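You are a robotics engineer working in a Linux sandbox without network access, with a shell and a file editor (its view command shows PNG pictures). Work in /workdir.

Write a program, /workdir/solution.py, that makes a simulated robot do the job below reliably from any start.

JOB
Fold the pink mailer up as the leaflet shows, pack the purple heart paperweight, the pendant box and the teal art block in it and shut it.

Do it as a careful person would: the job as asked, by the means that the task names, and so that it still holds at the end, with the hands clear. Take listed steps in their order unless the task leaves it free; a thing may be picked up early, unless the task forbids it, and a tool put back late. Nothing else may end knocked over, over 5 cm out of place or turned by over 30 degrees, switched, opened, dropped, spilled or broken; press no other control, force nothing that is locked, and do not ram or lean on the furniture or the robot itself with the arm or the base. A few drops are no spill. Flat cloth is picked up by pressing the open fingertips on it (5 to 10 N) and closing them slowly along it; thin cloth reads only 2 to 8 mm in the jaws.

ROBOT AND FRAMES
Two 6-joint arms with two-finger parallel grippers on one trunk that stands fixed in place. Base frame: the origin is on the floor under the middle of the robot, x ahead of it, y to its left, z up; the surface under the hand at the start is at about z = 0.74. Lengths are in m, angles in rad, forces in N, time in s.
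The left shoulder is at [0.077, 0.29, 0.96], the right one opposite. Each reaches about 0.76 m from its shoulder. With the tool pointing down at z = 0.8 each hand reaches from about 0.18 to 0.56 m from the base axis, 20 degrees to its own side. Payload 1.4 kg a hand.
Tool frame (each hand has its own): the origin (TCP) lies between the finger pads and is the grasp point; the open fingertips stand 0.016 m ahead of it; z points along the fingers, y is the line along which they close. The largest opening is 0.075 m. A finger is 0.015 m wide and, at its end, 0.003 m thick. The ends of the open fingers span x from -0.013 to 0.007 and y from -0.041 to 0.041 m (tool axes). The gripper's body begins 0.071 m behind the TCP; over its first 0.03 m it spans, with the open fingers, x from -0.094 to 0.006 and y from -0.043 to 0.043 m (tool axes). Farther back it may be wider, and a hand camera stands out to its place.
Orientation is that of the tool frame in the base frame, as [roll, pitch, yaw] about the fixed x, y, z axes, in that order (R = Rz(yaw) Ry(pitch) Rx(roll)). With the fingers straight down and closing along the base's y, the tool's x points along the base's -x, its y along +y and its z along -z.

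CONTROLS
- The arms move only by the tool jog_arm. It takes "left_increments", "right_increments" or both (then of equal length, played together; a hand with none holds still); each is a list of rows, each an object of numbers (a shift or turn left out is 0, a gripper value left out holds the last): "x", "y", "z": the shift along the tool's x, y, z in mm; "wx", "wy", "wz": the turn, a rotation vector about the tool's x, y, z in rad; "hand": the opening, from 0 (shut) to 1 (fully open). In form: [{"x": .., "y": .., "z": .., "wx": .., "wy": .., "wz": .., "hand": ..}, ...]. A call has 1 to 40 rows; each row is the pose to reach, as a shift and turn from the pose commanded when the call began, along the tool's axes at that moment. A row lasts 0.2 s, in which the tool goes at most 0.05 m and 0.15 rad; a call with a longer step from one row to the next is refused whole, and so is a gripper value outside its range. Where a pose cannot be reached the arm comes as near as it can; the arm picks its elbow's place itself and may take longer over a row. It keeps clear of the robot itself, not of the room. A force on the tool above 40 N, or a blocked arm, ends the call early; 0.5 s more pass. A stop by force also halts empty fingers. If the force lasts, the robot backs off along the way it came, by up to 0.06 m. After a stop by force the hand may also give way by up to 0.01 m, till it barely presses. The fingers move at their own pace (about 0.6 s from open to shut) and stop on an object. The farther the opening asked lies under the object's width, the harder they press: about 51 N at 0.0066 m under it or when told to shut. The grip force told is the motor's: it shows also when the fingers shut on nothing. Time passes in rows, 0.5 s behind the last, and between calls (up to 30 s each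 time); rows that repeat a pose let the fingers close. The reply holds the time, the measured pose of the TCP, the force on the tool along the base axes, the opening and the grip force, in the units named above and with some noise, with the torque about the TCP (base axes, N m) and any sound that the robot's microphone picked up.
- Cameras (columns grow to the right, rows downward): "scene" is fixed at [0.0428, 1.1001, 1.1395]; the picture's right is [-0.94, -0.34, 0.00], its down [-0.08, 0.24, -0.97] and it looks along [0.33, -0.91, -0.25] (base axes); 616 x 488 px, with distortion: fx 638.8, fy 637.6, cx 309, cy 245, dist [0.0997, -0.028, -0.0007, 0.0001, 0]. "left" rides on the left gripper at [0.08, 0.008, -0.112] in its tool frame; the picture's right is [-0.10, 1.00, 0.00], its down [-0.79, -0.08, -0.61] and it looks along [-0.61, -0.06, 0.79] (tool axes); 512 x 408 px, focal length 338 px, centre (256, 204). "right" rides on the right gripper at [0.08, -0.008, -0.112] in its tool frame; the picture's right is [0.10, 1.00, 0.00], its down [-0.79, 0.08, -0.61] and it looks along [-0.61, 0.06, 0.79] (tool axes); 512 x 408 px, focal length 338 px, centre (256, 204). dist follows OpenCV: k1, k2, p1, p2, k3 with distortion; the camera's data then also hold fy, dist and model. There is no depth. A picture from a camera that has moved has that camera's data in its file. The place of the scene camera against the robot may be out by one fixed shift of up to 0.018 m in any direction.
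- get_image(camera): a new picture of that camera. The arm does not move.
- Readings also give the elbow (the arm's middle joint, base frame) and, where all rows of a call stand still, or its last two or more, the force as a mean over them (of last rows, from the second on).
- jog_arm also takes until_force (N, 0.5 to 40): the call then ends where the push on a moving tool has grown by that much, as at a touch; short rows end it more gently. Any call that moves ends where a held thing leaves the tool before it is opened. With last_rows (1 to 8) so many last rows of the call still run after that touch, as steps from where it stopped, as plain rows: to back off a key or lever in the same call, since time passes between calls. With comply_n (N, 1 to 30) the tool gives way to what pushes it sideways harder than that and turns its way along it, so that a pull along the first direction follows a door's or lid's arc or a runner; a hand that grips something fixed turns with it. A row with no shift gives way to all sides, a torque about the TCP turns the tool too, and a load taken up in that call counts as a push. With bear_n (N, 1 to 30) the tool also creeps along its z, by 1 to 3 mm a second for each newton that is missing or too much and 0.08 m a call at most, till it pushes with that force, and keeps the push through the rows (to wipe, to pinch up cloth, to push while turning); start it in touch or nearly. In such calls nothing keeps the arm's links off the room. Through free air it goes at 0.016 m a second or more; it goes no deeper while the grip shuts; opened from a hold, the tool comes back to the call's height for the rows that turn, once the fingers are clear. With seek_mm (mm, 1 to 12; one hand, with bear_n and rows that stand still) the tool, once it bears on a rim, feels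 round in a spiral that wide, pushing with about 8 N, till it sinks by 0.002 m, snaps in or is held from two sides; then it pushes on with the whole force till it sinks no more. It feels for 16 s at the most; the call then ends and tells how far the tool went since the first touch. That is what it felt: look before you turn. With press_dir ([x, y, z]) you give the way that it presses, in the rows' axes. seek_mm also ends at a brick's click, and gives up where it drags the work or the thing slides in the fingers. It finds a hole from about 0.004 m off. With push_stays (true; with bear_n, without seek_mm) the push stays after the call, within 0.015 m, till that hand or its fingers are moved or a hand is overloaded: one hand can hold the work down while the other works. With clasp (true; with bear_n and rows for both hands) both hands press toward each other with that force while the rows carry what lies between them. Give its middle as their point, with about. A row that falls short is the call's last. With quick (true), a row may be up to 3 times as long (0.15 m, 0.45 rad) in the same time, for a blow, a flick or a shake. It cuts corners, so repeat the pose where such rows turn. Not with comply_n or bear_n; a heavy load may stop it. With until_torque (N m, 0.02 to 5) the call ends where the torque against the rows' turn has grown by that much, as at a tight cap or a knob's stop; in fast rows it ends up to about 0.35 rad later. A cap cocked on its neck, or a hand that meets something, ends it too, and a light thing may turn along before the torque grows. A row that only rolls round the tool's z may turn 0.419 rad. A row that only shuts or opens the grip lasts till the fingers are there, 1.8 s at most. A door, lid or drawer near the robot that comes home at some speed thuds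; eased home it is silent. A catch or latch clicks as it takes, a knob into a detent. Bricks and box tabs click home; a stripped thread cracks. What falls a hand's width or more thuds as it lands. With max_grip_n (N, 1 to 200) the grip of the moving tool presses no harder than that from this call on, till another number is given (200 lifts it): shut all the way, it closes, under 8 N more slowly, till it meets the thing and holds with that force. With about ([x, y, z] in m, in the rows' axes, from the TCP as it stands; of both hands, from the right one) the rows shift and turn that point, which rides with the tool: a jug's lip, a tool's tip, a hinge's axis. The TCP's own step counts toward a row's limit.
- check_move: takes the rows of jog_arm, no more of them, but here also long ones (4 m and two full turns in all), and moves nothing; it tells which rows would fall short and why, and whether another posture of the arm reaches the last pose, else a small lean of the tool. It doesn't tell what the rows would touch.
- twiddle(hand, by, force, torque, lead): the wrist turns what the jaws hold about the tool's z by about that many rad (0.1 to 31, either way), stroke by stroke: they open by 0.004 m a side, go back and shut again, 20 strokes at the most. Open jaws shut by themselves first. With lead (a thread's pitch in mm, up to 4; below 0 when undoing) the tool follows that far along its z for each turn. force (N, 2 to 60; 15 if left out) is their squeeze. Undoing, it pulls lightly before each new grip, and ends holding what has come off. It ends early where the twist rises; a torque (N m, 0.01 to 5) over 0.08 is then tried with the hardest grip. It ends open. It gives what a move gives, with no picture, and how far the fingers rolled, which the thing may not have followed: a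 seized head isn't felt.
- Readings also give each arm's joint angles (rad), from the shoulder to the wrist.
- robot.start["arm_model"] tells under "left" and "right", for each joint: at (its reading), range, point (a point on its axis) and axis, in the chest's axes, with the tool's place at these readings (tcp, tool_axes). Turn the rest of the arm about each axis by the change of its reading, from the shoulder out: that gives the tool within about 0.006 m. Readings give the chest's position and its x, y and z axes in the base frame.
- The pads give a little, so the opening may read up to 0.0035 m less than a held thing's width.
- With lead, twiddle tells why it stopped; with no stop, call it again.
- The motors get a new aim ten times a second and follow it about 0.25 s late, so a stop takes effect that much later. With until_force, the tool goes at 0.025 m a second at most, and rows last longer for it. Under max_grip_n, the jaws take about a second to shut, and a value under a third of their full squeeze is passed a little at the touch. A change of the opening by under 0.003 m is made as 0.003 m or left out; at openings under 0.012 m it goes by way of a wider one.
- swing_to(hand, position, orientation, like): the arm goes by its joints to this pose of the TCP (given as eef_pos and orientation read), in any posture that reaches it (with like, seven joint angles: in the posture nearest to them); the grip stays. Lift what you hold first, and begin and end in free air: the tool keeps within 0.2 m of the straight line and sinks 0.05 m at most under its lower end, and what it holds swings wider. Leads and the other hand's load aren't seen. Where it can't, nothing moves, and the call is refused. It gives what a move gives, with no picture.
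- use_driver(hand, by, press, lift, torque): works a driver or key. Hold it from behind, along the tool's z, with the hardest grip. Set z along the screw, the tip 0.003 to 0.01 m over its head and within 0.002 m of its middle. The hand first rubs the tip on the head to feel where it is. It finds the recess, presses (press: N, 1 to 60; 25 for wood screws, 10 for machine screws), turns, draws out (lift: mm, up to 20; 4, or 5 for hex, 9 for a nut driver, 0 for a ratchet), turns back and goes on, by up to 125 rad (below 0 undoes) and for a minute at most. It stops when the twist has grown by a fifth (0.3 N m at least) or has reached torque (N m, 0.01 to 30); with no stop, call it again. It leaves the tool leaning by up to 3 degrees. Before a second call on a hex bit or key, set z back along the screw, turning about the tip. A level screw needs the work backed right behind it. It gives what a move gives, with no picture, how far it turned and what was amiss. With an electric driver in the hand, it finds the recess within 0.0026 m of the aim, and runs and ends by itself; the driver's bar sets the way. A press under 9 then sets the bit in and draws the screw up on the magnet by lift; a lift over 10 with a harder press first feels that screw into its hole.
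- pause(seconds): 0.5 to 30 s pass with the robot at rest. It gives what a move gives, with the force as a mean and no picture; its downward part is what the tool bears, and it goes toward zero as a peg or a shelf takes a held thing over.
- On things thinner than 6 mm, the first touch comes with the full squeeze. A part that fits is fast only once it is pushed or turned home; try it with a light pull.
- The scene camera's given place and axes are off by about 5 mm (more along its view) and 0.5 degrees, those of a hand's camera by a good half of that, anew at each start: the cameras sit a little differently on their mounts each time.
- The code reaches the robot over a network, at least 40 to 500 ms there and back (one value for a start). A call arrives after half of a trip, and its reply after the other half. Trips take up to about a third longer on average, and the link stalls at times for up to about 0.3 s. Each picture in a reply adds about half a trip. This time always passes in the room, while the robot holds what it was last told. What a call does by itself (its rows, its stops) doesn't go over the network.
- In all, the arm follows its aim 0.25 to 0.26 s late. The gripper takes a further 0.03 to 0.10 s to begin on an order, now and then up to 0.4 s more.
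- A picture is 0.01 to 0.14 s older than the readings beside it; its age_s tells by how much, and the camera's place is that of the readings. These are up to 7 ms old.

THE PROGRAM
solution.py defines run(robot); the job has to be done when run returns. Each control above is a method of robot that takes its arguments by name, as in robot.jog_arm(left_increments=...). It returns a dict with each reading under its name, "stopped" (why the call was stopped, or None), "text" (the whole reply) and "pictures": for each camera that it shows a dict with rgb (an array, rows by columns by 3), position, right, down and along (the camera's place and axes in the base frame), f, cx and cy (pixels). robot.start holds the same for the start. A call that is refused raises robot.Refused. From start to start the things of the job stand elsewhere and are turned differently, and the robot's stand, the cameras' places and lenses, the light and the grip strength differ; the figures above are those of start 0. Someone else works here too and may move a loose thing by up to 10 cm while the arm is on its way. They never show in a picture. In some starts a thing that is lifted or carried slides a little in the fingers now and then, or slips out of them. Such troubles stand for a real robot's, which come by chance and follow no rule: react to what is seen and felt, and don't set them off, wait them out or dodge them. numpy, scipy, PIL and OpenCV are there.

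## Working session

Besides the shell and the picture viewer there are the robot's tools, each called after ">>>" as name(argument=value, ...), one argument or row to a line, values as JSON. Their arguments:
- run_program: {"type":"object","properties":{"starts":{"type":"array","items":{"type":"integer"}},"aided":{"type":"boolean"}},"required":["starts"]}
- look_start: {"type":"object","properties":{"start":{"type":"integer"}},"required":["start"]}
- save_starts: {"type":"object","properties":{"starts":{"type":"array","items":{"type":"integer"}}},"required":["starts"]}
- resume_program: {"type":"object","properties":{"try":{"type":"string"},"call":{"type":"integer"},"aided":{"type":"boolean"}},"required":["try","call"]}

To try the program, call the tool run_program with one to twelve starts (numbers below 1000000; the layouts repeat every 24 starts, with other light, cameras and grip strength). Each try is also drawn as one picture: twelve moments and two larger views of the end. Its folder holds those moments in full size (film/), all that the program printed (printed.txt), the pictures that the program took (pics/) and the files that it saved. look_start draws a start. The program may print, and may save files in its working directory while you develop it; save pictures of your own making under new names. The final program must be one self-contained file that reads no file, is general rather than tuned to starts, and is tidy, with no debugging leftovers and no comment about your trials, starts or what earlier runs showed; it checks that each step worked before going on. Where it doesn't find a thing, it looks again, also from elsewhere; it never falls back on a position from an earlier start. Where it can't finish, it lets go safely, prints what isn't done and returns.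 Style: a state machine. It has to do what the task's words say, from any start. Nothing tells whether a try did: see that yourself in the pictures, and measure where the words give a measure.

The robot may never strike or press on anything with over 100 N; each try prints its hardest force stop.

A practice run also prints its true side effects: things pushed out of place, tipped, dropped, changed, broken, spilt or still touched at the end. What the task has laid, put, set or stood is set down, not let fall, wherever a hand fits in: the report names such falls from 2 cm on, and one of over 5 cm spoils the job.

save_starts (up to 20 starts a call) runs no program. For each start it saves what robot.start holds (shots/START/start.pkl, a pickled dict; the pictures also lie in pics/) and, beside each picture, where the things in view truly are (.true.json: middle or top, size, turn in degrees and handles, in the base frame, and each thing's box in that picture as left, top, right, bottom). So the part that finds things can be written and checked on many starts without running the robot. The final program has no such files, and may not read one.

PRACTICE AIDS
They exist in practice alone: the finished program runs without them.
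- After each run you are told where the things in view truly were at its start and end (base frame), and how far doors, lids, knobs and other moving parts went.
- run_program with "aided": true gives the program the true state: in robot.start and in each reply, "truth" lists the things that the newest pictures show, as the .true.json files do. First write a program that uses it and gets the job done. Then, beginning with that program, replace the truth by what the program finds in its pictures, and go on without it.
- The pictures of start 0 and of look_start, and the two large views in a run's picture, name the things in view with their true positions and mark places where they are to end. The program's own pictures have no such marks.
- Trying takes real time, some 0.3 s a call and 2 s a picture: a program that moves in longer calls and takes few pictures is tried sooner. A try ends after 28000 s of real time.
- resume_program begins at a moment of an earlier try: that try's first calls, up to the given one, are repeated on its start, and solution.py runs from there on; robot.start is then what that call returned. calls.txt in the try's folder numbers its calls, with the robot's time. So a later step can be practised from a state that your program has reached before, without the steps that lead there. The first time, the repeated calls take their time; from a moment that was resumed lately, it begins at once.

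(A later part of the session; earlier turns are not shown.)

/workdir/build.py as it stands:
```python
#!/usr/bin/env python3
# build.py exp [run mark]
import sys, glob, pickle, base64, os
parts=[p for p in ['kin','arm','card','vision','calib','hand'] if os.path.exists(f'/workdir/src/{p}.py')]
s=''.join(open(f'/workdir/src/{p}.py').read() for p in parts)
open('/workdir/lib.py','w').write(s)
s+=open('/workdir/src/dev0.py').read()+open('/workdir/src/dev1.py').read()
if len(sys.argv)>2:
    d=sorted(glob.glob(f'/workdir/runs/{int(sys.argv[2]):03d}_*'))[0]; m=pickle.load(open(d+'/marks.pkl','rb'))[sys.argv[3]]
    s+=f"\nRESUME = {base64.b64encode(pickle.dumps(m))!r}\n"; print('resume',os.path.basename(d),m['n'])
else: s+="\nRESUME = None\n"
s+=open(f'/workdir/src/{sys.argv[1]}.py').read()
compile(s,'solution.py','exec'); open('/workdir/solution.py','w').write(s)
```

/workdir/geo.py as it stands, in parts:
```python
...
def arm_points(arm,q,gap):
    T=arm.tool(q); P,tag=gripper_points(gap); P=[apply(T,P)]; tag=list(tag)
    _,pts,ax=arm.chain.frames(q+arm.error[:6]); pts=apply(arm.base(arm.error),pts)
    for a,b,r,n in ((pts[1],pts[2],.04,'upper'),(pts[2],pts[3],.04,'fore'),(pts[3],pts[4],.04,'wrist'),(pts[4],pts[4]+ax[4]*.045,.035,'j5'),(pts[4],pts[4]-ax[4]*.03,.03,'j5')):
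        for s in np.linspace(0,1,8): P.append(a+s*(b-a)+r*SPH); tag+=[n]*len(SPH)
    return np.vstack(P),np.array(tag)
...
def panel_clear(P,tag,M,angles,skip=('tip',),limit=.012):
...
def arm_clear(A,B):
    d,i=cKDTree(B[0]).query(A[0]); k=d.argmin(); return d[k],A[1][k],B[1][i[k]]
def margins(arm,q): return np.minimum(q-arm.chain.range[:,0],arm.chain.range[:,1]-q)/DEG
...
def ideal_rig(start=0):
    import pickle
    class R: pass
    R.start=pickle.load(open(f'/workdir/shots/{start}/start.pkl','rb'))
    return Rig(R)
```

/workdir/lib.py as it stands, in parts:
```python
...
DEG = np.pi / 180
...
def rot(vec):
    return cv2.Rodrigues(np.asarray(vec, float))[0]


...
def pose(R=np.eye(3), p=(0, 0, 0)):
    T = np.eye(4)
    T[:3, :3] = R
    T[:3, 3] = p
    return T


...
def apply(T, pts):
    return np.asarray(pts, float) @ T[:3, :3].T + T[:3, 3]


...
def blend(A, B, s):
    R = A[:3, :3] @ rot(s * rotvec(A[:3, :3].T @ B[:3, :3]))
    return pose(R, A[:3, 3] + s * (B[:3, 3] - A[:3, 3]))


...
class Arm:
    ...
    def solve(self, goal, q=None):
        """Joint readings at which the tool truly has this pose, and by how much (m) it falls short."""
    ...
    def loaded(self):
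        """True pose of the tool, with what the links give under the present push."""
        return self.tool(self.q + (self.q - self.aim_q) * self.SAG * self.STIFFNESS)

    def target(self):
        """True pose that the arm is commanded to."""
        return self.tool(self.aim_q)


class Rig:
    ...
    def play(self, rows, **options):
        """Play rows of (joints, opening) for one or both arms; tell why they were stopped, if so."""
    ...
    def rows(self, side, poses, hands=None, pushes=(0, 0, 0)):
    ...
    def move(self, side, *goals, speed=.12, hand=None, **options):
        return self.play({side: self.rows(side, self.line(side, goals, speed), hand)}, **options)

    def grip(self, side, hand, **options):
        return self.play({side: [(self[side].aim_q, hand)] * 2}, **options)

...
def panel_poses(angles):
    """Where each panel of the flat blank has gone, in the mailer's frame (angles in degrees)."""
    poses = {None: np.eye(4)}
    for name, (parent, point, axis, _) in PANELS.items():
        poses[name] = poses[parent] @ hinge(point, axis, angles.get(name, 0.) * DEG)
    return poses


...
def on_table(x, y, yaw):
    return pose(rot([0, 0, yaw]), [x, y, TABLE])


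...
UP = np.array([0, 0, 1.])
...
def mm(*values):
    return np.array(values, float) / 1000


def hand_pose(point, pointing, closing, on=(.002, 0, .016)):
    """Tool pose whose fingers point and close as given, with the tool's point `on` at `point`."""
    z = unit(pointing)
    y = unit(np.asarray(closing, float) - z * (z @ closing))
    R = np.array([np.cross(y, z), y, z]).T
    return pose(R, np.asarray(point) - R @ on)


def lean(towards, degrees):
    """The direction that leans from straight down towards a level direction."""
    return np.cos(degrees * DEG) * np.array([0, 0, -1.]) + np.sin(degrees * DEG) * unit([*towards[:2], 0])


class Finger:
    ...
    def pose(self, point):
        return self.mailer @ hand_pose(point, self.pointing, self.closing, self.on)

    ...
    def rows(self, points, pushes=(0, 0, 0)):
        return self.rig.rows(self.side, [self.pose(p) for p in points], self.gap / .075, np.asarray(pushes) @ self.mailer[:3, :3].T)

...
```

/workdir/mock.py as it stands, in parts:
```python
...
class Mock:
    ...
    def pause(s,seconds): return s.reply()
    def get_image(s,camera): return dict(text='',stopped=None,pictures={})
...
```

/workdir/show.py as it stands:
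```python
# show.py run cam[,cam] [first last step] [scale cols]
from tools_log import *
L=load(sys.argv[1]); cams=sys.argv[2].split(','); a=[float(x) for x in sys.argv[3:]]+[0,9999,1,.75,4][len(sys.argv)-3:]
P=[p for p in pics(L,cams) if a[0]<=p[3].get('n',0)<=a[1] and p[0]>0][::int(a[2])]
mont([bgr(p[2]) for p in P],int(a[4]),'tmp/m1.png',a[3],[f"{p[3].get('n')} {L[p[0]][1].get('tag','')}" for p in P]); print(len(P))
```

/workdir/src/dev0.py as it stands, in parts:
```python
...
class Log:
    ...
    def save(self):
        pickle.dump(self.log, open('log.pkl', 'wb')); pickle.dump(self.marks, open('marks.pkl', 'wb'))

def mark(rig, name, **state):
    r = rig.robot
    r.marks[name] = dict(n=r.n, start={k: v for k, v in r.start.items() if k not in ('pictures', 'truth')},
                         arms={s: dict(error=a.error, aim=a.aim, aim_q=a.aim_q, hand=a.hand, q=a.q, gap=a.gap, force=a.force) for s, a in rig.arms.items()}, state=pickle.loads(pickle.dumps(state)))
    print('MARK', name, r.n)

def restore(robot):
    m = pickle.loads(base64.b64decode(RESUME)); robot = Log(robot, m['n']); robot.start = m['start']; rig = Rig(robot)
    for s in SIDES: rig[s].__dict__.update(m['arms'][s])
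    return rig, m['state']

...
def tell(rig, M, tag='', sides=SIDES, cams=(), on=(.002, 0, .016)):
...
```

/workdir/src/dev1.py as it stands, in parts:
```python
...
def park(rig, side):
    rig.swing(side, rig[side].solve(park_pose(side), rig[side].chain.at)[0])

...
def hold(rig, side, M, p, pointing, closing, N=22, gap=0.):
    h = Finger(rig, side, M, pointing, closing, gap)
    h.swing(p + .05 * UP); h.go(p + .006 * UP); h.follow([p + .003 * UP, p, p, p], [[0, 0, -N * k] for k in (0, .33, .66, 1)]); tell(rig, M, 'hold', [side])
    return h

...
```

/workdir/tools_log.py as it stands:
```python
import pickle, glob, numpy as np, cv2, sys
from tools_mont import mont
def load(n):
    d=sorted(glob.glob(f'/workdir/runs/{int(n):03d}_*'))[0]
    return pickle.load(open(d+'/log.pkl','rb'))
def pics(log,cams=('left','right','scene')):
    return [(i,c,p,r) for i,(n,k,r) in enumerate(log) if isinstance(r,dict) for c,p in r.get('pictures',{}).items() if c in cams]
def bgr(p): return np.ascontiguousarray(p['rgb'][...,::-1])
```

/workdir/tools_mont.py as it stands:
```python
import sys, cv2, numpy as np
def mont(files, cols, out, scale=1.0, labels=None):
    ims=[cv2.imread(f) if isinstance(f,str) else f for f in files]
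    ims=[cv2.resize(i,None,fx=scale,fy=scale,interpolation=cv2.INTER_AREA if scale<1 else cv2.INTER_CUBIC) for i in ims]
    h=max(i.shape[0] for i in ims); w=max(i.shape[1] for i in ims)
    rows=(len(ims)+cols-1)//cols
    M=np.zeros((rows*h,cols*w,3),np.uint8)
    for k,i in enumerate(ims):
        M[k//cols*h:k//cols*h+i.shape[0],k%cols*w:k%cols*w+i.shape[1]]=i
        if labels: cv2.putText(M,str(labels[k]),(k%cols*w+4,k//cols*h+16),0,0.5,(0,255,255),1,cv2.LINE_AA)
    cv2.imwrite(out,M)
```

>>> resume_program(
  try="023_start0",
  call=63,
  aided=true,
)

```text
start 0: the program ran to its end; ended at 123 s after 36 calls; force stops 0; side effects: mailer is still touched; picture: runs/025_start0/film.png
truly, at the start (base frame, m): pink mailer middle [0.405, -0.06, 0.741], turned -68.0 degrees; purple heart paperweight middle [0.484, 0.293, 0.748], turned 101.0 degrees; pink mailer inside top [0.408, -0.058, 0.743], turned -68.0 degrees; pendant box middle [0.691, 0.121, 0.748], turned 87.0 degrees; teal art block middle [0.436, -0.408, 0.748], turned 35.0 degrees; pink mailer front wall middle [0.33, -0.089, 0.741], turned to 0.0 degrees (shut 90.0, open 0.0); pink mailer right front ear middle [0.371, -0.189, 0.741], turned to -0.0 degrees (shut 90.0, open 0.0); pink mailer left inner wall middle [0.337, 0.109, 0.741], turned to -0.0 degrees (shut 90.0, open 0.0); pink mailer left wall top middle [0.349, 0.08, 0.741], turned to -0.0 degrees (shut 90.0, open 0.0); pink mailer left outer wall middle [0.361, 0.05, 0.741], turned to -0.0 degrees (shut 90.0, open 0.0); pink mailer left front ear middle [0.291, 0.011, 0.741], turned to -0.0 degrees (shut 90.0, open 0.0); pink mailer right outer wall middle [0.448, -0.169, 0.741], turned to -0.0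 degrees (shut 90.0, open 0.0); pink mailer right wall top middle [0.46, -0.199, 0.741], turned to -0.0 degrees (shut 90.0, open 0.0); pink mailer left back ear middle [0.438, 0.069, 0.741], turned to 0.0 degrees (shut 90.0, open 0.0); pink mailer right inner wall middle [0.472, -0.228, 0.741], turned to -0.0 degrees (shut 90.0, open 0.0); pink mailer back wall middle [0.479, -0.03, 0.741], turned to -0.0 degrees (shut 90.0, open 0.0)
truly, at the end (base frame, m): pink mailer middle [0.39, -0.039, 0.741], turned -18.0 degrees; purple heart paperweight middle [0.484, 0.293, 0.748], turned 101.0 degrees; pink mailer inside top [0.391, -0.035, 0.743], turned -18.0 degrees; pendant box middle [0.691, 0.121, 0.748], turned 87.0 degrees; teal art block middle [0.436, -0.408, 0.748], turned 35.0 degrees; pink mailer front wall middle [0.366, -0.115, 0.742], turned to 0.1 degrees (shut 90.0, open 0.0); pink mailer right front ear middle [0.468, -0.147, 0.742], turned to 0.3 degrees (shut 90.0, open 0.0); pink mailer right outer wall middle [0.502, -0.075, 0.742], turned to 0.1 degrees (shut 90.0, open 0.0); pink mailer back wall middle [0.415, 0.038, 0.743], turned to 3.5 degrees (shut 90.0, open 0.0); pink mailer left front ear middle [0.264, -0.081, 0.742], turned to 0.0 degrees (shut 90.0, open 0.0); pink mailer right wall top middle [0.533, -0.085, 0.742], turned to 0.2 degrees (shut 90.0, open 0.0); pink mailer left outer wall middle [0.278, -0.003, 0.741], turned to -0.0 degrees (shut 90.0, open 0.0); pink mailer right back ear middle [0.517, 0.004, 0.743], turned to 0.3 degrees (shut 90.0, open 0.0); pink mailer right inner wall middle [0.563, -0.094, 0.742], turned to -0.0 degrees (shut 90.0, open 0.0); pink mailer left wall top middle [0.247, 0.007, 0.742], turned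 to 0.6 degrees (shut 90.0, open 0.0); pink mailer left back ear middle [0.312, 0.069, 0.743], turned to 0.2 degrees (shut 90.0, open 0.0)
truly, parts that move: pink mailer front wall turns from 90 (shut) to 0 (open) degrees: 0 at the start, 0 to 0.1 on the way, 0.1 at the end; pink mailer right front ear turns from 90 (shut) to 0 (open) degrees: -0 at the start, -0 to 0.3 on the way, 0.3 at the end; pink mailer left inner wall turns from 90 (shut) to 0 (open) degrees: -0 at the start, -0 to -0 on the way, -0 at the end; pink mailer left wall top turns from 90 (shut) to 0 (open) degrees: -0 at the start, -0 to 0.6 on the way, 0.6 at the end; pink mailer left outer wall turns from 90 (shut) to 0 (open) degrees: -0 at the start, -0 to -0 on the way, -0 at the end; pink mailer left front ear turns from 90 (shut) to 0 (open) degrees: -0 at the start, -0 to -0 on the way, 0 at the end; pink mailer right outer wall turns from 90 (shut) to 0 (open) degrees: -0 at the start, -0 to 0.1 on the way, 0.1 at the end; pink mailer right wall top turns from 90 (shut) to 0 (open) degrees: -0 at the start, -0 to 0.2 on the way, 0.2 at the end
68 preload  l:[ -0.5 264.    1.8] d[ 6.5 22.6  1.8] P[ 0.4 -6.  -3.4] g46.0  M=[390, -39, 741],-18,t0
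70 10 [ -0.5 255.9  59.6]  l:[ -0.6 252.4  57.7] d[ 1.3 10.2 -2.4] P[-0.6 -2.2  2.3] g45.8 B=9 lid=8 tuck=2 M=[390, -39, 741],-18,t0
72 22 [ -0.5 224.9 122. ]  l:[ -1.2 223.5 119.3] d[ 0.5  7.  -2.5] P[-0.6 -1.4  2.4] g45.4 B=4 lid=-1 M=[390, -39, 741],-18,t0
74 34 [ -0.5 174.7 169.5]  l:[ -1.8 169.1 166.9] d[-0.4 -0.7 -1.3] P[-0.2  0.5  1.3] g45.4 B=4 lid=-1 M=[390, -39, 741],-18,t0
77 released  l:[ -1.8 229.3 165.9] d[ 0.1  0.2 -0.9] P[-0.2  0.1  0.8] g45.4 B=4 M=[390, -39, 741],-18,t0
   (no truth for lid
MARK pried 77
80 under  l:[ -0.8 240.6  20.9] d[-0.9 -0.8 -0.7] P[-0.4  1.   0.4] g40.3 B=4 lid=-1 M=[390, -39, 741],-18,t0
83 pinched  l:[  0.2 228.9  70.3] d[-0.6 -0.1 -2.4] P[-0.5  1.1  1.2] g0.0 B=4 lid=-1 M=[390, -39, 741],-18,t0
MARK pinched 83
85 (45, 15, -5)  l:[  2.5 161.  157.5] d[ 1.7 -1.7 -0.2] P[-1.7  1.9  2.2] g0.0 B=4 lid=-1 M=[390, -39, 741],-18,t0
87 (70, 15, -20)  l:[  1.   94.5 187.7] d[ 0.1 -0.6  0.4] P[-0.4  0.4  0.5] g0.0 B=4 M=[390, -39, 741],-18,t0
89 (95, 10, -28)  l:[  0.8  28.6 192.1] d[-0.1 -0.3  2.1] P[ 0.2 -0.1 -0.8] g0.0 B=4 M=[390, -39, 741],-18,t0
91 (122, 0, -30)  l:[  0.5 -33.9 171.3] d[-0.4 -0.9  0.7] P[-0.2  0.2  0.4] g0.0 B=4 M=[390, -39, 741],-18,t0
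93 (122, -15, -15)  l:[  1.4  -9.  180. ] d[ 0.5  0.5 -1.4] P[-0.6 -0.2  1.1] g0.0 B=4 M=[390, -39, 741],-18,t0
95 (95, 0, 0)  l:[  0.1  33.8 192.4] d[-0.7 -0.9 -1.3] P[-0.3  0.1  1. ] g0.0 B=4 M=[390, -39, 741],-18,t0
99 free  l:[-18.5  31.2 225.2] d[ 0.7 -0.5 -3.1] P[-0.7  0.2  2.2] g22.1 B=4 M=[390, -39, 741],-18,t0
MARK back 99
```

```bash
cd /workdir
cat > src/e7.py <<'E'

def on_tuck(M, th, la, tu, depth=18, beta=25, off=0.):
    return M @ panel_poses(dict(back=th, lid=la, tuck=tu))['tuck'] @ hand_pose(mm(0, 262 - depth, 1.5 + off), [np.sin(beta * DEG), -np.cos(beta * DEG), 0], -UP, (.003, 0, .016))

def run(robot):
    rig, st = restore(robot); place = st['place']
    try:
        M = on_table(*place); gap = .036
        def under(edge, slope, depth):
            R = rot([slope * DEG, 0, 0])
            return M @ hand_pose(edge - depth * R[:, 1], R @ [.3, -1, 0], -R[:, 2], (.003, gap / 2, .016))
        def edge(t): return apply(panel_poses(dict(back=t, lid=.5 * max(0, t - 3.5), tuck=.15 * (t - 3.5)))['tuck'], mm(0, 262, 0))
        rig.move('left', under(mm(0, 290, 100), 70, .01), under(mm(0, 280, 20), 60, .01), hand=gap / .075)
        rig.move('left', under(mm(0, 275, 14), 60, .01), under(mm(0, 262, 14), 60, .01), speed=.03); tell(rig, M, 'under', ['left'], ['left'], on=(.003, gap / 2, .016))
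        ts = np.linspace(3.5, 24, 8)
        rig.play({'left': rig.rows('left', [under(edge(t), 60 - 18 * u, .011 + .008 * u) for t, u in zip(ts, np.linspace(0, 1, 8))], pushes=M[:3, :3] @ [0, -1.5, 1.5])})
        tell(rig, M, 'lifted', ['left'], ['left', 'scene'], on=(.003, gap / 2, .016))
        last = np.array([24, 10, 8.])
        rig.play({'left': rig.rows('left', [blend(under(edge(24), 42, .019), on_tuck(M, *last), u) for u in (.25, .5, .75, 1)], [gap / .075 * u for u in (.8, .55, .3, .1)])})
        rig.grip('left', 0., max_grip_n=15); tell(rig, M, 'pinched', ['left'], ['left'])
        mark(rig, 'pinched', place=place)
        for A in ((45, 12, -5), (70, 12, -20), (95, 10, -28), (122, 0, -30), (122, -15, -15), (95, 0, 0)):
            rig.play({'left': rig.rows('left', [on_tuck(M, *(last + (A - last) * u)) for u in np.linspace(0, 1, 7)[1:]])}); last = np.array(A)
            tell(rig, M, str(A), ['left'], ['scene'])
        rig.grip('left', .3); rig.move('left', rig['left'].target() @ pose(p=[0, 0, -.04])); tell(rig, M, 'free', ['left'], ['scene', 'left'])
        mark(rig, 'back', place=place)
    finally:
        rig.robot.save()
E
./py build.py e7 25 pried && ./py mock.py | grep -E '!|Err|Fail'
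```

```text
resume 025_start0 77
```

>>> resume_program(
  try="025_start0",
  call=77,
  aided=true,
)

```text
start 0: the program ran to its end; ended at 127 s after 25 calls; force stops 0; side effects: mailer is still touched; picture: runs/026_start0/film.png
truly, at the start (base frame, m): pink mailer middle [0.405, -0.06, 0.741], turned -68.0 degrees; purple heart paperweight middle [0.484, 0.293, 0.748], turned 101.0 degrees; pink mailer inside top [0.408, -0.058, 0.743], turned -68.0 degrees; pendant box middle [0.691, 0.121, 0.748], turned 87.0 degrees; teal art block middle [0.436, -0.408, 0.748], turned 35.0 degrees; pink mailer front wall middle [0.33, -0.089, 0.741], turned to 0.0 degrees (shut 90.0, open 0.0); pink mailer right front ear middle [0.371, -0.189, 0.741], turned to -0.0 degrees (shut 90.0, open 0.0); pink mailer left inner wall middle [0.337, 0.109, 0.741], turned to -0.0 degrees (shut 90.0, open 0.0); pink mailer left wall top middle [0.349, 0.08, 0.741], turned to -0.0 degrees (shut 90.0, open 0.0); pink mailer left outer wall middle [0.361, 0.05, 0.741], turned to -0.0 degrees (shut 90.0, open 0.0); pink mailer left front ear middle [0.291, 0.011, 0.741], turned to -0.0 degrees (shut 90.0, open 0.0); pink mailer right outer wall middle [0.448, -0.169, 0.741], turned to -0.0 degrees (shut 90.0, open 0.0); pink mailer right wall top middle [0.46, -0.199, 0.741], turned to -0.0 degrees (shut 90.0, open 0.0); pink mailer left back ear middle [0.438, 0.069, 0.741], turned to 0.0 degrees (shut 90.0, open 0.0); pink mailer right inner wall middle [0.472, -0.228, 0.741], turned to -0.0 degrees (shut 90.0, open 0.0); pink mailer back wall middle [0.479, -0.03, 0.741], turned to -0.0 degrees (shut 90.0, open 0.0)
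truly, at the end (base frame, m): pink mailer middle [0.39, -0.038, 0.741], turned -17.0 degrees; purple heart paperweight middle [0.484, 0.293, 0.748], turned 101.0 degrees; pink mailer inside top [0.391, -0.034, 0.743], turned -17.0 degrees; pendant box middle [0.691, 0.121, 0.748], turned 87.0 degrees; teal art block middle [0.436, -0.408, 0.748], turned 35.0 degrees; pink mailer front wall middle [0.366, -0.115, 0.742], turned to 1.3 degrees (shut 90.0, open 0.0); pink mailer right front ear middle [0.469, -0.146, 0.742], turned to 0.3 degrees (shut 90.0, open 0.0); pink mailer right outer wall middle [0.502, -0.073, 0.742], turned to 0.2 degrees (shut 90.0, open 0.0); pink mailer back wall middle [0.41, 0.027, 0.766], turned to 55.8 degrees (shut 90.0, open 0.0); pink mailer left front ear middle [0.264, -0.082, 0.742], turned to 0.0 degrees (shut 90.0, open 0.0); pink mailer right wall top middle [0.533, -0.083, 0.742], turned to 0.2 degrees (shut 90.0, open 0.0); pink mailer right back ear middle [0.513, -0.006, 0.764], turned to 0.3 degrees (shut 90.0, open 0.0); pink mailer left outer wall middle [0.278, -0.003, 0.741], turned to -0.0 degrees (shut 90.0, open 0.0); pink mailer tuck flap middle [0.436, 0.109, 0.893], turned to -5.2 degrees (shut 90.0, open 0.0); pink mailer right inner wall middle [0.563, -0.092, 0.742], turned to -0.0 degrees (shut 90.0, open 0.0); pink mailer lid middle [0.423, 0.068, 0.831], turned to 0.9 degrees (shut 90.0, open 0.0)
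truly, parts that move: pink mailer front wall turns from 90 (shut) to 0 (open) degrees: 0 at the start, 0 to 1.4 on the way, 1.3 at the end; pink mailer right front ear turns from 90 (shut) to 0 (open) degrees: -0 at the start, -0 to 0.3 on the way, 0.3 at the end; pink mailer left inner wall turns from 90 (shut) to 0 (open) degrees: -0 at the start, -0 to -0 on the way, -0 at the end; pink mailer left wall top turns from 90 (shut) to 0 (open) degrees: -0 at the start, -0 to 0.6 on the way, 0.6 at the end; pink mailer left outer wall turns from 90 (shut) to 0 (open) degrees: -0 at the start, -0 to -0 on the way, -0 at the end; pink mailer left front ear turns from 90 (shut) to 0 (open) degrees: -0 at the start, -0 to -0 on the way, 0 at the end; pink mailer right outer wall turns from 90 (shut) to 0 (open) degrees: -0 at the start, -0 to 0.2 on the way, 0.2 at the end; pink mailer right wall top turns from 90 (shut) to 0 (open) degrees: -0 at the start, -0 to 0.2 on the way, 0.2 at the end
80 under  l:[ -1.4 257.7   3.3] d[-1.3  0.7 -2.1] P[0.2 0.1 0.5] g36.3 B=4 lid=-1 M=[390, -39, 741],-18,t0
83 lifted  l:[ -0.4 216.3  98.3] d[ 0.4  6.  -7.1] P[ 0.1 -1.3  1.5] g36.5 B=22 lid=12 tuck=4 M=[390, -39, 742],-18,t0
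86 pinched  l:[ -0.8 214.4 101.2] d[-1.7  1.1 -3.3] P[ 0.4 -0.   0.9] g2.5 B=22 lid=12 tuck=8 M=[390, -39, 742],-17,t0
MARK pinched 86
88 (45, 12, -5)  l:[ -0.5 173.3 147.9] d[-1.4  4.8 -6. ] P[ 0.2 -0.7  1.5] g2.5 B=41 F=1 lid=12 M=[390, -38, 742],-17,t1
90 (70, 12, -20)  l:[ -0.2 110.3 182. ] d[-1.1  8.3 -3.7] P[ 0.4 -2.4  0.2] g2.5 B=68 F=1 lid=8 tuck=-10 M=[390, -38, 741],-17,t0
92 (95, 10, -28)  l:[ -0.1  39.3 190.2] d[-1.  10.4  0.4] P[ 0.3 -2.8 -1.3] g2.7 B=94 F=1 lid=4 tuck=-17 M=[390, -38, 741],-17,t0
94 (122, 0, -30)  l:[  0.5 -23.4 173.2] d[-0.4  9.5  2.7] P[ 0.3 -2.1 -2.1] g2.7 B=115 F=1 lid=4 tuck=-23 M=[390, -38, 741],-17,t0
96 (122, -15, -15)  l:[  1.7  -3.5 181.1] d[ 0.8  5.9 -0.2] P[-0.3 -1.5 -0.3] g2.5 B=109 F=1 lid=3 tuck=-17 M=[390, -38, 741],-17,t0
98 (95, 0, 0)  l:[  1.3  35.1 191.1] d[ 0.3  0.4 -2.6] P[-0.5 -0.2  1.6] g2.5 B=94 F=1 lid=3 tuck=-2 M=[390, -38, 741],-17,t0
102 free  l:[-15.5  31.5 227.5] d[ 0.5 -0.1 -2.4] P[-0.6 -0.1  1.9] g22.5 B=56 F=1 lid=1 tuck=-5 M=[390, -38, 741],-17,t0
MARK back 102
```

```bash
cd /workdir
./py - <<'E'
from tools_log import *
for run in (24,26):
  for n,k,r in load(run):
    T={t['name'][12:]:t for t in r.get('truth',[])}
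    print(r.get('n'),n,round(r.get('clock',0),1),[(x,T[x]['now']) for x in ('back wall','lid','tuck flap') if x in T], r.get('left_force'), r.get('left_wrist_torque'))
print(T['lid'])
E
./py show.py 26 scene 80 102 1 0.6 4
```

```text
None start 82.0 [('back wall', -0.0)] [0.5, -0.2, 0.1] [0.0, -0.01, 0.01]
64 swing_to 83.6 [('back wall', -0.0), ('lid', 0.1), ('tuck flap', 0.4)] [-2.6, 0.8, -0.8] [0.01, 0.02, 0.0]
65 get_image 0 [('back wall', -0.0), ('lid', 0.1), ('tuck flap', 0.4)] None None
66 jog_arm 85.6 [('back wall', -0.0), ('lid', 0.0), ('tuck flap', 0.4)] [1.2, -0.7, -0.1] [-0.01, -0.02, -0.02]
67 jog_arm 86.9 [('back wall', -0.0), ('lid', 0.0), ('tuck flap', 0.4)] [1.9, -0.4, 10.7] [0.26, -0.08, -0.05]
68 jog_arm 88.7 [('back wall', -0.0), ('lid', 0.0), ('tuck flap', 0.4)] [4.1, 5.0, 5.4] [0.21, -0.07, -0.05]
69 jog_arm 90.5 [('back wall', 8.9), ('lid', 8.3), ('tuck flap', 2.3)] [0.5, 2.8, -2.3] [0.04, 0.0, -0.03]
70 get_image 0 [('back wall', 8.9), ('lid', 8.3), ('tuck flap', 2.3)] None None
71 jog_arm 92.2 [('back wall', 22.7), ('lid', 14.0), ('tuck flap', 4.6)] [0.7, 1.7, -0.2] [0.05, -0.02, 0.01]
72 get_image 0 [('back wall', 22.7), ('lid', 14.0), ('tuck flap', 4.6)] None None
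None start 96.8 [('back wall', 3.5), ('tuck flap', 0.4)] [0.4, -0.6, -0.3] [-0.01, -0.01, 0.01]
78 jog_arm 99.6 [('back wall', 3.5), ('lid', -0.8), ('tuck flap', 0.4)] [-1.9, -0.2, -0.5] [0.01, 0.0, 0.03]
79 jog_arm 101.3 [('back wall', 3.5), ('lid', -0.8), ('tuck flap', 0.4)] [1.7, 1.0, 0.8] [0.02, -0.01, -0.01]
80 get_image 0 [('back wall', 3.5), ('lid', -0.8), ('tuck flap', 0.4)] None None
81 jog_arm 104.1 [('back wall', 22.0), ('lid', 11.9), ('tuck flap', 3.7)] [0.3, 2.0, -0.7] [0.04, 0.0, 0.01]
82 get_image 0 [('back wall', 22.0), ('lid', 11.9), ('tuck flap', 3.7)] None None
83 get_image 0 [('back wall', 22.0), ('lid', 11.9), ('tuck flap', 3.7)] None None
84 jog_arm 107.0 [('back wall', 22.3), ('lid', 11.8), ('tuck flap', 7.0)] [1.6, 0.4, -1.1] [-0.04, 0.04, -0.01]
85 jog_arm 108.3 [('back wall', 22.1), ('lid', 11.7), ('tuck flap', 8.1)] [-0.9, 0.0, -0.4] [-0.01, 0.01, -0.02]
86 get_image 0 [('back wall', 22.1), ('lid', 11.7), ('tuck flap', 8.1)] None None
87 jog_arm 110.7 [('back wall', 41.1), ('lid', 11.7), ('tuck flap', -0.0)] [-0.7, 1.2, -2.1] [0.04, -0.09, 0.01]
88 get_image 0 [('back wall', 41.1), ('lid', 11.7), ('tuck flap', -0.0)] None None
89 jog_arm 113.2 [('back wall', 68.3), ('lid', 7.7), ('tuck flap', -10.5)] [0.1, 2.9, 0.7] [0.26, -0.05, -0.08]
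90 get_image 0 [('back wall', 68.4), ('lid', 7.6), ('tuck flap', -10.5)] None None
91 jog_arm 115.5 [('back wall', 93.7), ('lid', 4.2), ('tuck flap', -16.6)] [0.2, 2.1, 1.7] [0.33, 0.1, -0.08]
92 get_image 0 [('back wall', 93.7), ('lid', 4.2), ('tuck flap', -16.6)] None None
93 jog_arm 117.9 [('back wall', 115.3), ('lid', 3.6), ('tuck flap', -22.8)] [-1.9, 3.6, 0.8] [0.18, -0.34, -0.06]
94 get_image 0 [('back wall', 115.3), ('lid', 3.6), ('tuck flap', -22.8)] None None
95 jog_arm 120.2 [('back wall', 109.0), ('lid', 3.0), ('tuck flap', -17.3)] [1.0, -0.4, 2.2] [0.09, -0.22, 0.01]
96 get_image 0 [('back wall', 109.0), ('lid', 3.0), ('tuck flap', -17.3)] None None
97 jog_arm 122.6 [('back wall', 93.9), ('lid', 3.4), ('tuck flap', -2.3)] [1.9, -1.3, -0.4] [-0.02, -0.09, 0.01]
98 get_image 0 [('back wall', 93.9), ('lid', 3.4), ('tuck flap', -2.3)] None None
99 jog_arm 124.3 [('back wall', 91.4), ('lid', 3.4), ('tuck flap', -4.0)] [1.3, -0.3, -0.8] [0.01, 0.01, 0.02]
100 jog_arm 125.5 [('back wall', 55.8), ('lid', 0.9), ('tuck flap', -5.2)] [1.4, -1.4, -1.0] [0.01, 0.01, -0.02]
101 get_image 0 [('back wall', 55.8), ('lid', 0.9), ('tuck flap', -5.2)] None None
102 get_image 0 [('back wall', 55.8), ('lid', 0.9), ('tuck flap', -5.2)] None None
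{'name': 'pink mailer lid', 'centre': [0.423, 0.068, 0.831], 'moves': 'turns', 'axis': [0.95, -0.3, 0.0], 'pivot': [0.415, 0.042, 0.789], 'now': 0.9, 'shut_open': [90.0, 0.0]}
8
```

View /workdir/tmp/m1.png

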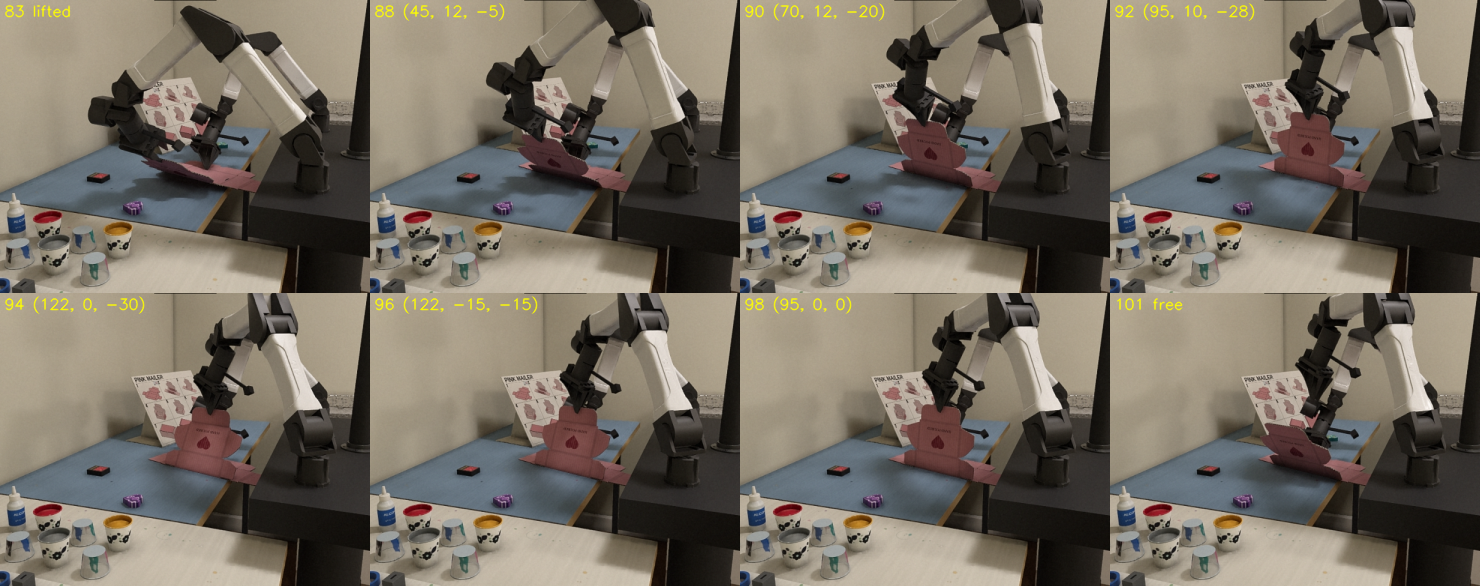

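```bash
cd /workdir && cat > src/e7.py <<'E'

def on_tuck(M, th, la, tu, depth=18, beta=25, off=0.):
    return M @ panel_poses(dict(back=th, lid=la, tuck=tu))['tuck'] @ hand_pose(mm(0, 262 - depth, 1.5 + off), [np.sin(beta * DEG), -np.cos(beta * DEG), 0], -UP, (.003, 0, .016))

def run(robot):
    rig, st = restore(robot); place = st['place']
    try:
        M = on_table(*place)
        rig.move('right', pose(p=[0, 0, .05]) @ rig['right'].loaded())
        hold(rig, 'right', M, mm(20, -30, 3), lean(Y, 54), Y, 12)
        last = np.array([22, 12, 8.])
        def drive(A, push=0):
            nonlocal last
            n = int(abs(A[0] - last[0]) / 5) + 2
            rig.play({'left': rig.rows('left', [on_tuck(M, *(last + (A - last) * u)) for u in np.linspace(0, 1, n)[1:]], pushes=M[:3, :3] @ [0, -push, -push])}); last = np.array(A)
            tell(rig, M, str(A), ['left'])
        rig.robot.get_image(camera='scene')
        drive((70, 8, -15))
        for top in (130, 142):
            drive((top, 5, -45), 1.5); rig.robot.get_image(camera='scene')
            drive((top - 52, 1, -15)); rig.grip('left', 1); rig.robot.pause(seconds=1); tell(rig, M, 'free', ['left'], ['scene']); rig.grip('left', 0)
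        drive((90, 1, -15))
        mark(rig, 'over', place=place)
        rig.move('right', pose(p=[0, 0, .05]) @ rig['right'].loaded()); park(rig, 'right')
        goal = np.array([.41, -.01, -90 * DEG]); M2 = on_table(*goal)
        rig.play({'left': rig.rows('left', [on_tuck(blend(M, M2, u), 90, 1, -15) for u in np.linspace(0, 1, 20)[1:]])}); tell(rig, M2, 'carried', ['left'], ['scene'])
        rig.grip('left', .6); rig.move('left', rig['left'].target() @ pose(p=[0, 0, -.04])); tell(rig, M2, 'free', ['left'], ['scene'])
        park(rig, 'left')
        mark(rig, 'B', place=goal)
    finally:
        rig.robot.save()
E
./py build.py e7 26 pinched && ./py mock.py | grep -E '!|Err|Fail'
```

```text
resume 026_start0 86
   ! arms 4 j5 foreTraceback (most recent call last):
  File "/workdir/mock.py", line 45, in <module>
    G['run'](Mock())
    ~~~~~~~~^^^^^^^^
  File "/workdir/solution.py", line 752, in run
    rig.play({'left': rig.rows('left', [on_tuck(blend(M, M2, u), 90, 1, -15) for u in np.linspace(0, 1, 20)[1:]])}); tell(rig, M2, 'carried', ['left'], ['scene'])
                      ~~~~~~~~^^^^^^^^^^^^^^^^^^^^^^^^^^^^^^^^^^^^^^^^^^^^^^^^^^^^^^^^^^^^^^^^^^^^^^^^^^^^^^^^^^^
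  File "/workdir/solution.py", line 263, in rows
    raise Failure(f'the {side} hand cannot reach {np.round(T[:3, 3], 3)} (short by {short:.3f})')
<run_path>.Failure: the left hand cannot reach [0.5 0.  0.9] (short by 0.029)
```

```bash
cd /workdir && cat > tmp/t2.py <<'E'
from geo import *
np.set_printoptions(precision=0,suppress=True,linewidth=200)
rig=ideal_rig(); L,R=rig['left'],rig['right']
def on_tuck(M, th, la, tu, depth=18, beta=25, x=0):
    return M @ panel_poses(dict(back=th, lid=la, tuck=tu))['tuck'] @ hand_pose(mm(x, 262 - depth, 1.5), [np.sin(beta * DEG), -np.cos(beta * DEG), 0], -UP, (.003, 0, .016))
for place in ((.41,-.01,-90),(.41,.03,-90),(.39,.0,-90)):
  for beta in (15,25,35):
   for tu in (-15,0,15,30):
    M=on_table(place[0],place[1],place[2]*DEG); q,s=L.solve(on_tuck(M,90,1,tu,beta=beta,x=-30),L.chain.at); print(place,beta,tu,round(s,3),margins(L,q))
M=on_table(.40,-.04,-18*DEG)
for hp,pt in (((20,-30),lean(Y,54)),((20,-30),lean([-.2,1],54)),((50,-30),lean([-.3,1],54))):
  qh,s=R.solve(M@hand_pose(mm(*hp,3),pt,Y),R.chain.at); H=arm_points(R,qh,0); print('hold',round(s,3),margins(R,qh))
  for tu in (-45,-60):
   for beta in (15,25,35):
    A=dict(back=142,lid=3,tuck=tu); q,s=L.solve(on_tuck(M,142,3,tu,beta=beta,x=-30),L.chain.at); B=arm_points(L,q,.003); d=arm_clear(B,H)
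    print('  ',tu,beta,round(s,3),margins(L,q),round(d[0]*1e3),str(d[1]),str(d[2]),panel_clear(*H,M,A,('tip',),.02))
E
./py tmp/t2.py
```

```text
(0.41, -0.01, -90) 15 -15 0.065 [142.  52.   8.   0.  68.  61.]
(0.41, -0.01, -90) 15 0 0.0 [138.  65.  30.   4.  76.  64.]
(0.41, -0.01, -90) 15 15 0.0 [134.  87.  71.  34.  86.  66.]
(0.41, -0.01, -90) 15 30 0.0 [129.  98.  79.  58.  79.  65.]
(0.41, -0.01, -90) 25 -15 0.045 [145.  60.  23.   6.  59.  60.]
(0.41, -0.01, -90) 25 0 0.0 [141.  76.  51.  19.  67.  62.]
(0.41, -0.01, -90) 25 15 0.0 [137.  93.  81.  45.  77.  63.]
(0.41, -0.01, -90) 25 30 0.0 [132. 103.  70.  67.  87.  62.]
(0.41, -0.01, -90) 35 -15 0.033 [148.  55.  15.   0.  51.  59.]
(0.41, -0.01, -90) 35 0 0.0 [145.  83.  65.  30.  58.  61.]
(0.41, -0.01, -90) 35 15 0.0 [141.  97.  83.  54.  66.  61.]
(0.41, -0.01, -90) 35 30 0.0 [137.  99.  63.  76.  76.  59.]
(0.41, 0.03, -90) 15 -15 0.076 [145.  61.  23.   5.  68.  57.]
(0.41, 0.03, -90) 15 0 0.0 [142.  75.  48.  10.  76.  60.]
(0.41, 0.03, -90) 15 15 0.0 [138.  93.  79.  37.  85.  62.]
(0.41, 0.03, -90) 15 30 0.0 [133. 102.  71.  60.  81.  62.]
(0.41, 0.03, -90) 25 -15 0.054 [149.  64.  31.   7.  59.  55.]
(0.41, 0.03, -90) 25 0 0.0 [146.  82.  60.  20.  66.  58.]
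(0.41, 0.03, -90) 25 15 0.0 [142.  98.  85.  45.  75.  59.]
(0.41, 0.03, -90) 25 30 0.0 [137.  98.  64.  68.  84.  58.]
(0.41, 0.03, -90) 35 -15 0.018 [152.  62.  29.   0.  50.  54.]
(0.41, 0.03, -90) 35 0 0.0 [149.  86.  70.  29.  57.  56.]
(0.41, 0.03, -90) 35 15 0.0 [146. 101.  78.  53.  64.  57.]
(0.41, 0.03, -90) 35 30 0.0 [142.  95.  58.  76.  72.  55.]
(0.39, 0.0, -90) 15 -15 0.069 [141.  61.  23.   5.  68.  61.]
(0.39, 0.0, -90) 15 0 0.0 [138.  75.  49.  12.  76.  64.]
(0.39, 0.0, -90) 15 15 0.0 [133.  92.  79.  37.  86.  66.]
(0.39, 0.0, -90) 15 30 0.0 [128. 102.  73.  59.  78.  66.]
(0.39, 0.0, -90) 25 -15 0.103 [144.  49.   0.   0.  59.  60.]
(0.39, 0.0, -90) 25 0 0.0 [141.  83.  63.  23.  67.  63.]
(0.39, 0.0, -90) 25 15 0.0 [137.  98.  85.  47.  77.  64.]
(0.39, 0.0, -90) 25 30 0.0 [132.  98.  65.  68.  88.  63.]
(0.39, 0.0, -90) 35 -15 0.0 [148.  68.  40.   5.  51.  59.]
(0.39, 0.0, -90) 35 0 0.0 [145.  88.  74.  33.  58.  61.]
(0.39, 0.0, -90) 35 15 0.0 [141. 102.  76.  56.  67.  62.]
(0.39, 0.0, -90) 35 30 0.0 [136.  95.  58.  77.  76.  60.]
hold 0.0 [160.  72.  52.  64.  43.  74.]
   -45 15 0.034 [115.  43.   2.   0.  71.  80.] 15 j5 fore ['floor~finger:7', 'front~finger:7', 'lid~palm:3', 'tuck~palm:4', 'front earR~finger:11', 'wingR~palm:3', 'table~finger:10']
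   -45 25 0.0 [113.  68.  52.  26.  64.  81.] 5 j5 fore ['floor~finger:7', 'front~finger:7', 'lid~palm:3', 'tuck~palm:4', 'front earR~finger:11', 'wingR~palm:3', 'table~finger:10']
   -45 35 0.0 [110.  77.  71.  43.  58.  82.] 3 j5 fore ['floor~finger:7', 'front~finger:7', 'lid~palm:3', 'tuck~palm:4', 'front earR~finger:11', 'wingR~palm:3', 'table~finger:10']
   -60 15 0.0 [120.  72.  58.  30.  84.  83.] 57 tip palm ['floor~finger:7', 'front~finger:7', 'lid~palm:3', 'tuck~palm:5', 'front earR~finger:11', 'wingR~palm:3', 'table~finger:10']
   -60 25 0.0 [118.  81.  76.  46.  77.  82.] 57 tip palm ['floor~finger:7', 'front~finger:7', 'lid~palm:3', 'tuck~palm:5', 'front earR~finger:11', 'wingR~palm:3', 'table~finger:10']
   -60 35 0.0 [115.  88.  84.  61.  70.  82.] 57 tip palm ['floor~finger:7', 'front~finger:7', 'lid~palm:3', 'tuck~palm:5', 'front earR~finger:11', 'wingR~palm:3', 'table~finger:10']
hold 0.0 [158.  67.  63.  83.  37.  72.]
   -45 15 0.034 [115.  43.   2.   0.  71.  80.] 2 j5 fore ['floor~finger:1', 'front~finger:0', 'lid~palm:2', 'tuck~palm:5', 'front earR~finger:0', 'wingR~palm:10', 'table~palm:-10']
   -45 25 0.0 [113.  68.  52.  26.  64.  81.] 2 j5 fore ['floor~finger:1', 'front~finger:0', 'lid~palm:2', 'tuck~palm:5', 'front earR~finger:0', 'wingR~palm:10', 'table~palm:-10']
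   -45 35 0.0 [110.  77.  71.  43.  58.  82.] 2 j5 fore ['floor~finger:1', 'front~finger:0', 'lid~palm:2', 'tuck~palm:5', 'front earR~finger:0', 'wingR~palm:10', 'table~palm:-10']
   -60 15 0.0 [120.  72.  58.  30.  84.  83.] 42 tip cam ['floor~finger:1', 'front~finger:0', 'lid~palm:2', 'tuck~palm:5', 'front earR~finger:0', 'wingR~palm:10', 'table~palm:-10']
   -60 25 0.0 [118.  81.  76.  46.  77.  82.] 42 tip cam ['floor~finger:1', 'front~finger:0', 'lid~palm:2', 'tuck~palm:5', 'front earR~finger:0', 'wingR~palm:10', 'table~palm:-10']
   -60 35 0.0 [115.  88.  84.  61.  70.  82.] 42 tip cam ['floor~finger:1', 'front~finger:0', 'lid~palm:2', 'tuck~palm:5', 'front earR~finger:0', 'wingR~palm:10', 'table~palm:-10']
hold 0.0 [156.  61.  79.  74.  35.  76.]
   -45 15 0.034 [115.  43.   2.   0.  71.  80.] 4 j5 fore ['floor~finger:0', 'front~finger:0', 'lid~palm:2', 'tuck~palm:9', 'front earR~finger:0', 'outerR~finger:5', 'wingR~palm:2', 'table~finger:-19']
   -45 25 0.0 [113.  68.  52.  26.  64.  81.] 4 j5 fore ['floor~finger:0', 'front~finger:0', 'lid~palm:2', 'tuck~palm:9', 'front earR~finger:0', 'outerR~finger:5', 'wingR~palm:2', 'table~finger:-19']
   -45 35 0.0 [110.  77.  71.  43.  58.  82.] 6 j5 fore ['floor~finger:0', 'front~finger:0', 'lid~palm:2', 'tuck~palm:9', 'front earR~finger:0', 'outerR~finger:5', 'wingR~palm:2', 'table~finger:-19']
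   -60 15 0.0 [120.  72.  58.  30.  84.  83.] 39 tip cam ['floor~finger:0', 'front~finger:0', 'lid~palm:2', 'tuck~palm:9', 'front earR~finger:0', 'outerR~finger:5', 'wingR~palm:2', 'table~finger:-19']
   -60 25 0.0 [118.  81.  76.  46.  77.  82.] 40 tip cam ['floor~finger:0', 'front~finger:0', 'lid~palm:2', 'tuck~palm:9', 'front earR~finger:0', 'outerR~finger:5', 'wingR~palm:2', 'table~finger:-19']
   -60 35 0.0 [115.  88.  84.  61.  70.  82.] 40 tip cam ['floor~finger:0', 'front~finger:0', 'lid~palm:2', 'tuck~palm:9', 'front earR~finger:0', 'outerR~finger:5', 'wingR~palm:2', 'table~finger:-19']
```

```bash
cd /workdir && sed -i "s/drive((top, 5, -45), 1.5)/drive((top, 5, 84 - top), 1.5)/; s/on_tuck(blend(M, M2, u), 90, 1, -15) for u/on_tuck(blend(M, M2, u), 90, 1, -15 + 35 * u) for u/; s/mm(20, -30, 3), lean(Y, 54)/mm(20, -36, 3), lean(Y, 54)/" src/e7.py && ./py build.py e7 26 pinched && ./py mock.py | grep -E '!|Err|Fail'
```

```text
resume 026_start0 86
```

>>> resume_program(
  try="026_start0",
  call=86,
  aided=true,
)

```text
start 0: the program ran to its end; ended at 165 s after 29 calls; force stops 0; side effects: none; picture: runs/027_start0/film.png
truly, at the start (base frame, m): pink mailer middle [0.405, -0.06, 0.741], turned -68.0 degrees; purple heart paperweight middle [0.484, 0.293, 0.748], turned 101.0 degrees; pink mailer inside top [0.408, -0.058, 0.743], turned -68.0 degrees; pendant box middle [0.691, 0.121, 0.748], turned 87.0 degrees; teal art block middle [0.436, -0.408, 0.748], turned 35.0 degrees; pink mailer front wall middle [0.33, -0.089, 0.741], turned to 0.0 degrees (shut 90.0, open 0.0); pink mailer right front ear middle [0.371, -0.189, 0.741], turned to -0.0 degrees (shut 90.0, open 0.0); pink mailer left inner wall middle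 [0.337, 0.109, 0.741], turned to -0.0 degrees (shut 90.0, open 0.0); pink mailer left wall top middle [0.349, 0.08, 0.741], turned to -0.0 degrees (shut 90.0, open 0.0); pink mailer left outer wall middle [0.361, 0.05, 0.741], turned to -0.0 degrees (shut 90.0, open 0.0); pink mailer left front ear middle [0.291, 0.011, 0.741], turned to -0.0 degrees (shut 90.0, open 0.0); pink mailer right outer wall middle [0.448, -0.169, 0.741], turned to -0.0 degrees (shut 90.0, open 0.0); pink mailer right wall top middle [0.46, -0.199, 0.741], turned to -0.0 degrees (shut 90.0, open 0.0); pink mailer left back ear middle [0.438, 0.069, 0.741], turned to 0.0 degrees (shut 90.0, open 0.0); pink mailer right inner wall middle [0.472, -0.228, 0.741], turned to -0.0 degrees (shut 90.0, open 0.0); pink mailer back wall middle [0.479, -0.03, 0.741], turned to -0.0 degrees (shut 90.0, open 0.0)
truly, at the end (base frame, m): pink mailer middle [0.419, -0.004, 0.741], turned -89.0 degrees; purple heart paperweight middle [0.484, 0.293, 0.748], turned 101.0 degrees; pink mailer inside top [0.423, -0.004, 0.743], turned -89.0 degrees; pendant box middle [0.691, 0.121, 0.748], turned 87.0 degrees; teal art block middle [0.436, -0.408, 0.748], turned 35.0 degrees; gold paste cup middle [0.41, 0.49, 0.768], turned -40.0 degrees; pink mailer right inner wall middle [0.424, -0.185, 0.742], turned to -0.0 degrees (shut 90.0, open 0.0); pink mailer left inner wall middle [0.414, 0.178, 0.742], turned to -0.0 degrees (shut 90.0, open 0.0); small riser cup middle [0.41, 0.575, 0.76], turned -90.0 degrees; small riser cup middle [0.493, 0.49, 0.76], turned -20.0 degrees; pink mailer right front ear middle [0.343, -0.113, 0.742], turned to 0.3 degrees (shut 90.0, open 0.0); pink mailer right wall top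 middle [0.423, -0.153, 0.742], turned to 0.2 degrees (shut 90.0, open 0.0); pink mailer left wall top middle [0.415, 0.146, 0.742], turned to 0.5 degrees (shut 90.0, open 0.0); pink mailer left front ear middle [0.337, 0.102, 0.742], turned to 0.0 degrees (shut 90.0, open 0.0); pink mailer right outer wall middle [0.422, -0.121, 0.742], turned to 0.0 degrees (shut 90.0, open 0.0); pink mailer left outer wall middle [0.416, 0.114, 0.742], turned to 0.2 degrees (shut 90.0, open 0.0)
truly, parts that move: pink mailer front wall turns from 90 (shut) to 0 (open) degrees: 0 at the start, 0 to 3.8 on the way, 1.3 at the end; pink mailer right front ear turns from 90 (shut) to 0 (open) degrees: -0 at the start, -0 to 0.3 on the way, 0.3 at the end; pink mailer left inner wall turns from 90 (shut) to 0 (open) degrees: -0 at the start, -0 to -0 on the way, -0 at the end; pink mailer left wall top turns from 90 (shut) to 0 (open) degrees: -0 at the start, -0 to 0.6 on the way, 0.5 at the end; pink mailer left outer wall turns from 90 (shut) to 0 (open) degrees: -0 at the start, -0 to 0.4 on the way, 0.2 at the end; pink mailer left front ear turns from 90 (shut) to 0 (open) degrees: -0 at the start, -0 to -0 on the way, 0 at the end; pink mailer right outer wall turns from 90 (shut) to 0 (open) degrees: -0 at the start, -0 to 0.4 on the way, 0 at the end; pink mailer right wall top turns from 90 (shut) to 0 (open) degrees: -0 at the start, -0 to 0.2 on the way, 0.2 at the end
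90 hold  r:[ 18.7 -33.9   6.4] d[-2.4 21.1 33.3] P[  0.6  -2.1 -10.8] g0.0 B=20 F=3 lid=10 tuck=9 M=[388, -43, 744],-17,t3
92 (70, 8, -15)  l:[ -1.2 115.9 178.7] d[-2.1  7.6 -6.2] P[ 0.2 -1.7  1.5] g2.5 B=64 F=1 lid=8 tuck=-6 M=[388, -43, 742],-18,t0
93 (130, 5, -46)  l:[  0.2 -55.8 152.7] d[0.3 5.  2.4] P[ 0.3 -1.4 -2.1] g2.7 B=129 F=1 lid=4 tuck=-42 M=[388, -43, 741],-18,t0
95 (78, 1, -15)  l:[ -0.5  99.8 184.7] d[-1.4  1.6 -3. ] P[ 0.  -0.2  1. ] g2.5 B=75 F=1 lid=3 tuck=-13 M=[388, -43, 742],-18,t0
98 free  l:[ -0.4  98.  187.6] d[-1.3 -0.2 -0.1] P[ 0.1 -0.   0.1] g75.0 B=67 F=1 lid=1 tuck=-14 M=[388, -43, 741],-17,t0
100 (142, 5, -58)  l:[  1.5 -78.8 130.4] d[1.6 3.5 4.8] P[ 0.1 -1.  -2.2] g2.7 B=137 F=1 lid=11 beR=-4 tuck=-58 M=[388, -42, 741],-17,t0
102 (90, 1, -15)  l:[  0.8  55.8 193.5] d[-0.1 -2.7  0.1] P[ 0.2  0.4 -0.3] g2.5 B=89 F=1 lid=4 beR=-1 tuck=-18 M=[388, -42, 741],-17,t0
105 free  l:[  0.3  57.2 192. ] d[-0.6 -1.2 -1.4] P[-0.2  0.5  0.9] g75.0 B=81 F=1 lid=2 beR=-1 tuck=-20 M=[388, -42, 741],-17,t0
107 (90, 1, -15)  l:[  1.1  56.6 194. ] d[ 0.2 -1.8  0.6] P[-0.1  0.4  0.1] g2.5 B=89 F=1 lid=2 beR=-1 tuck=-17 M=[388, -42, 741],-17,t0
MARK over 107
111 carried  l:[  1.   34.9 189.3] d[ 0.1 -2.  -2.8] P[-0.3 -0.1  1.3] g2.5 B=105 F=1 beL=-1 lid=5 beR=-1 tuck=-3 M=[451, -5, 746],-88,t3
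114 free  l:[-15.5  24.6 223.8] d[ 0.5  0.7 -2.1] P[-0.4 -0.6  1.4] g45.1 B=71 F=1 beL=-1 lid=1 beR=-1 tuck=-15 M=[419, -4, 741],-89,t0
MARK B 115
```

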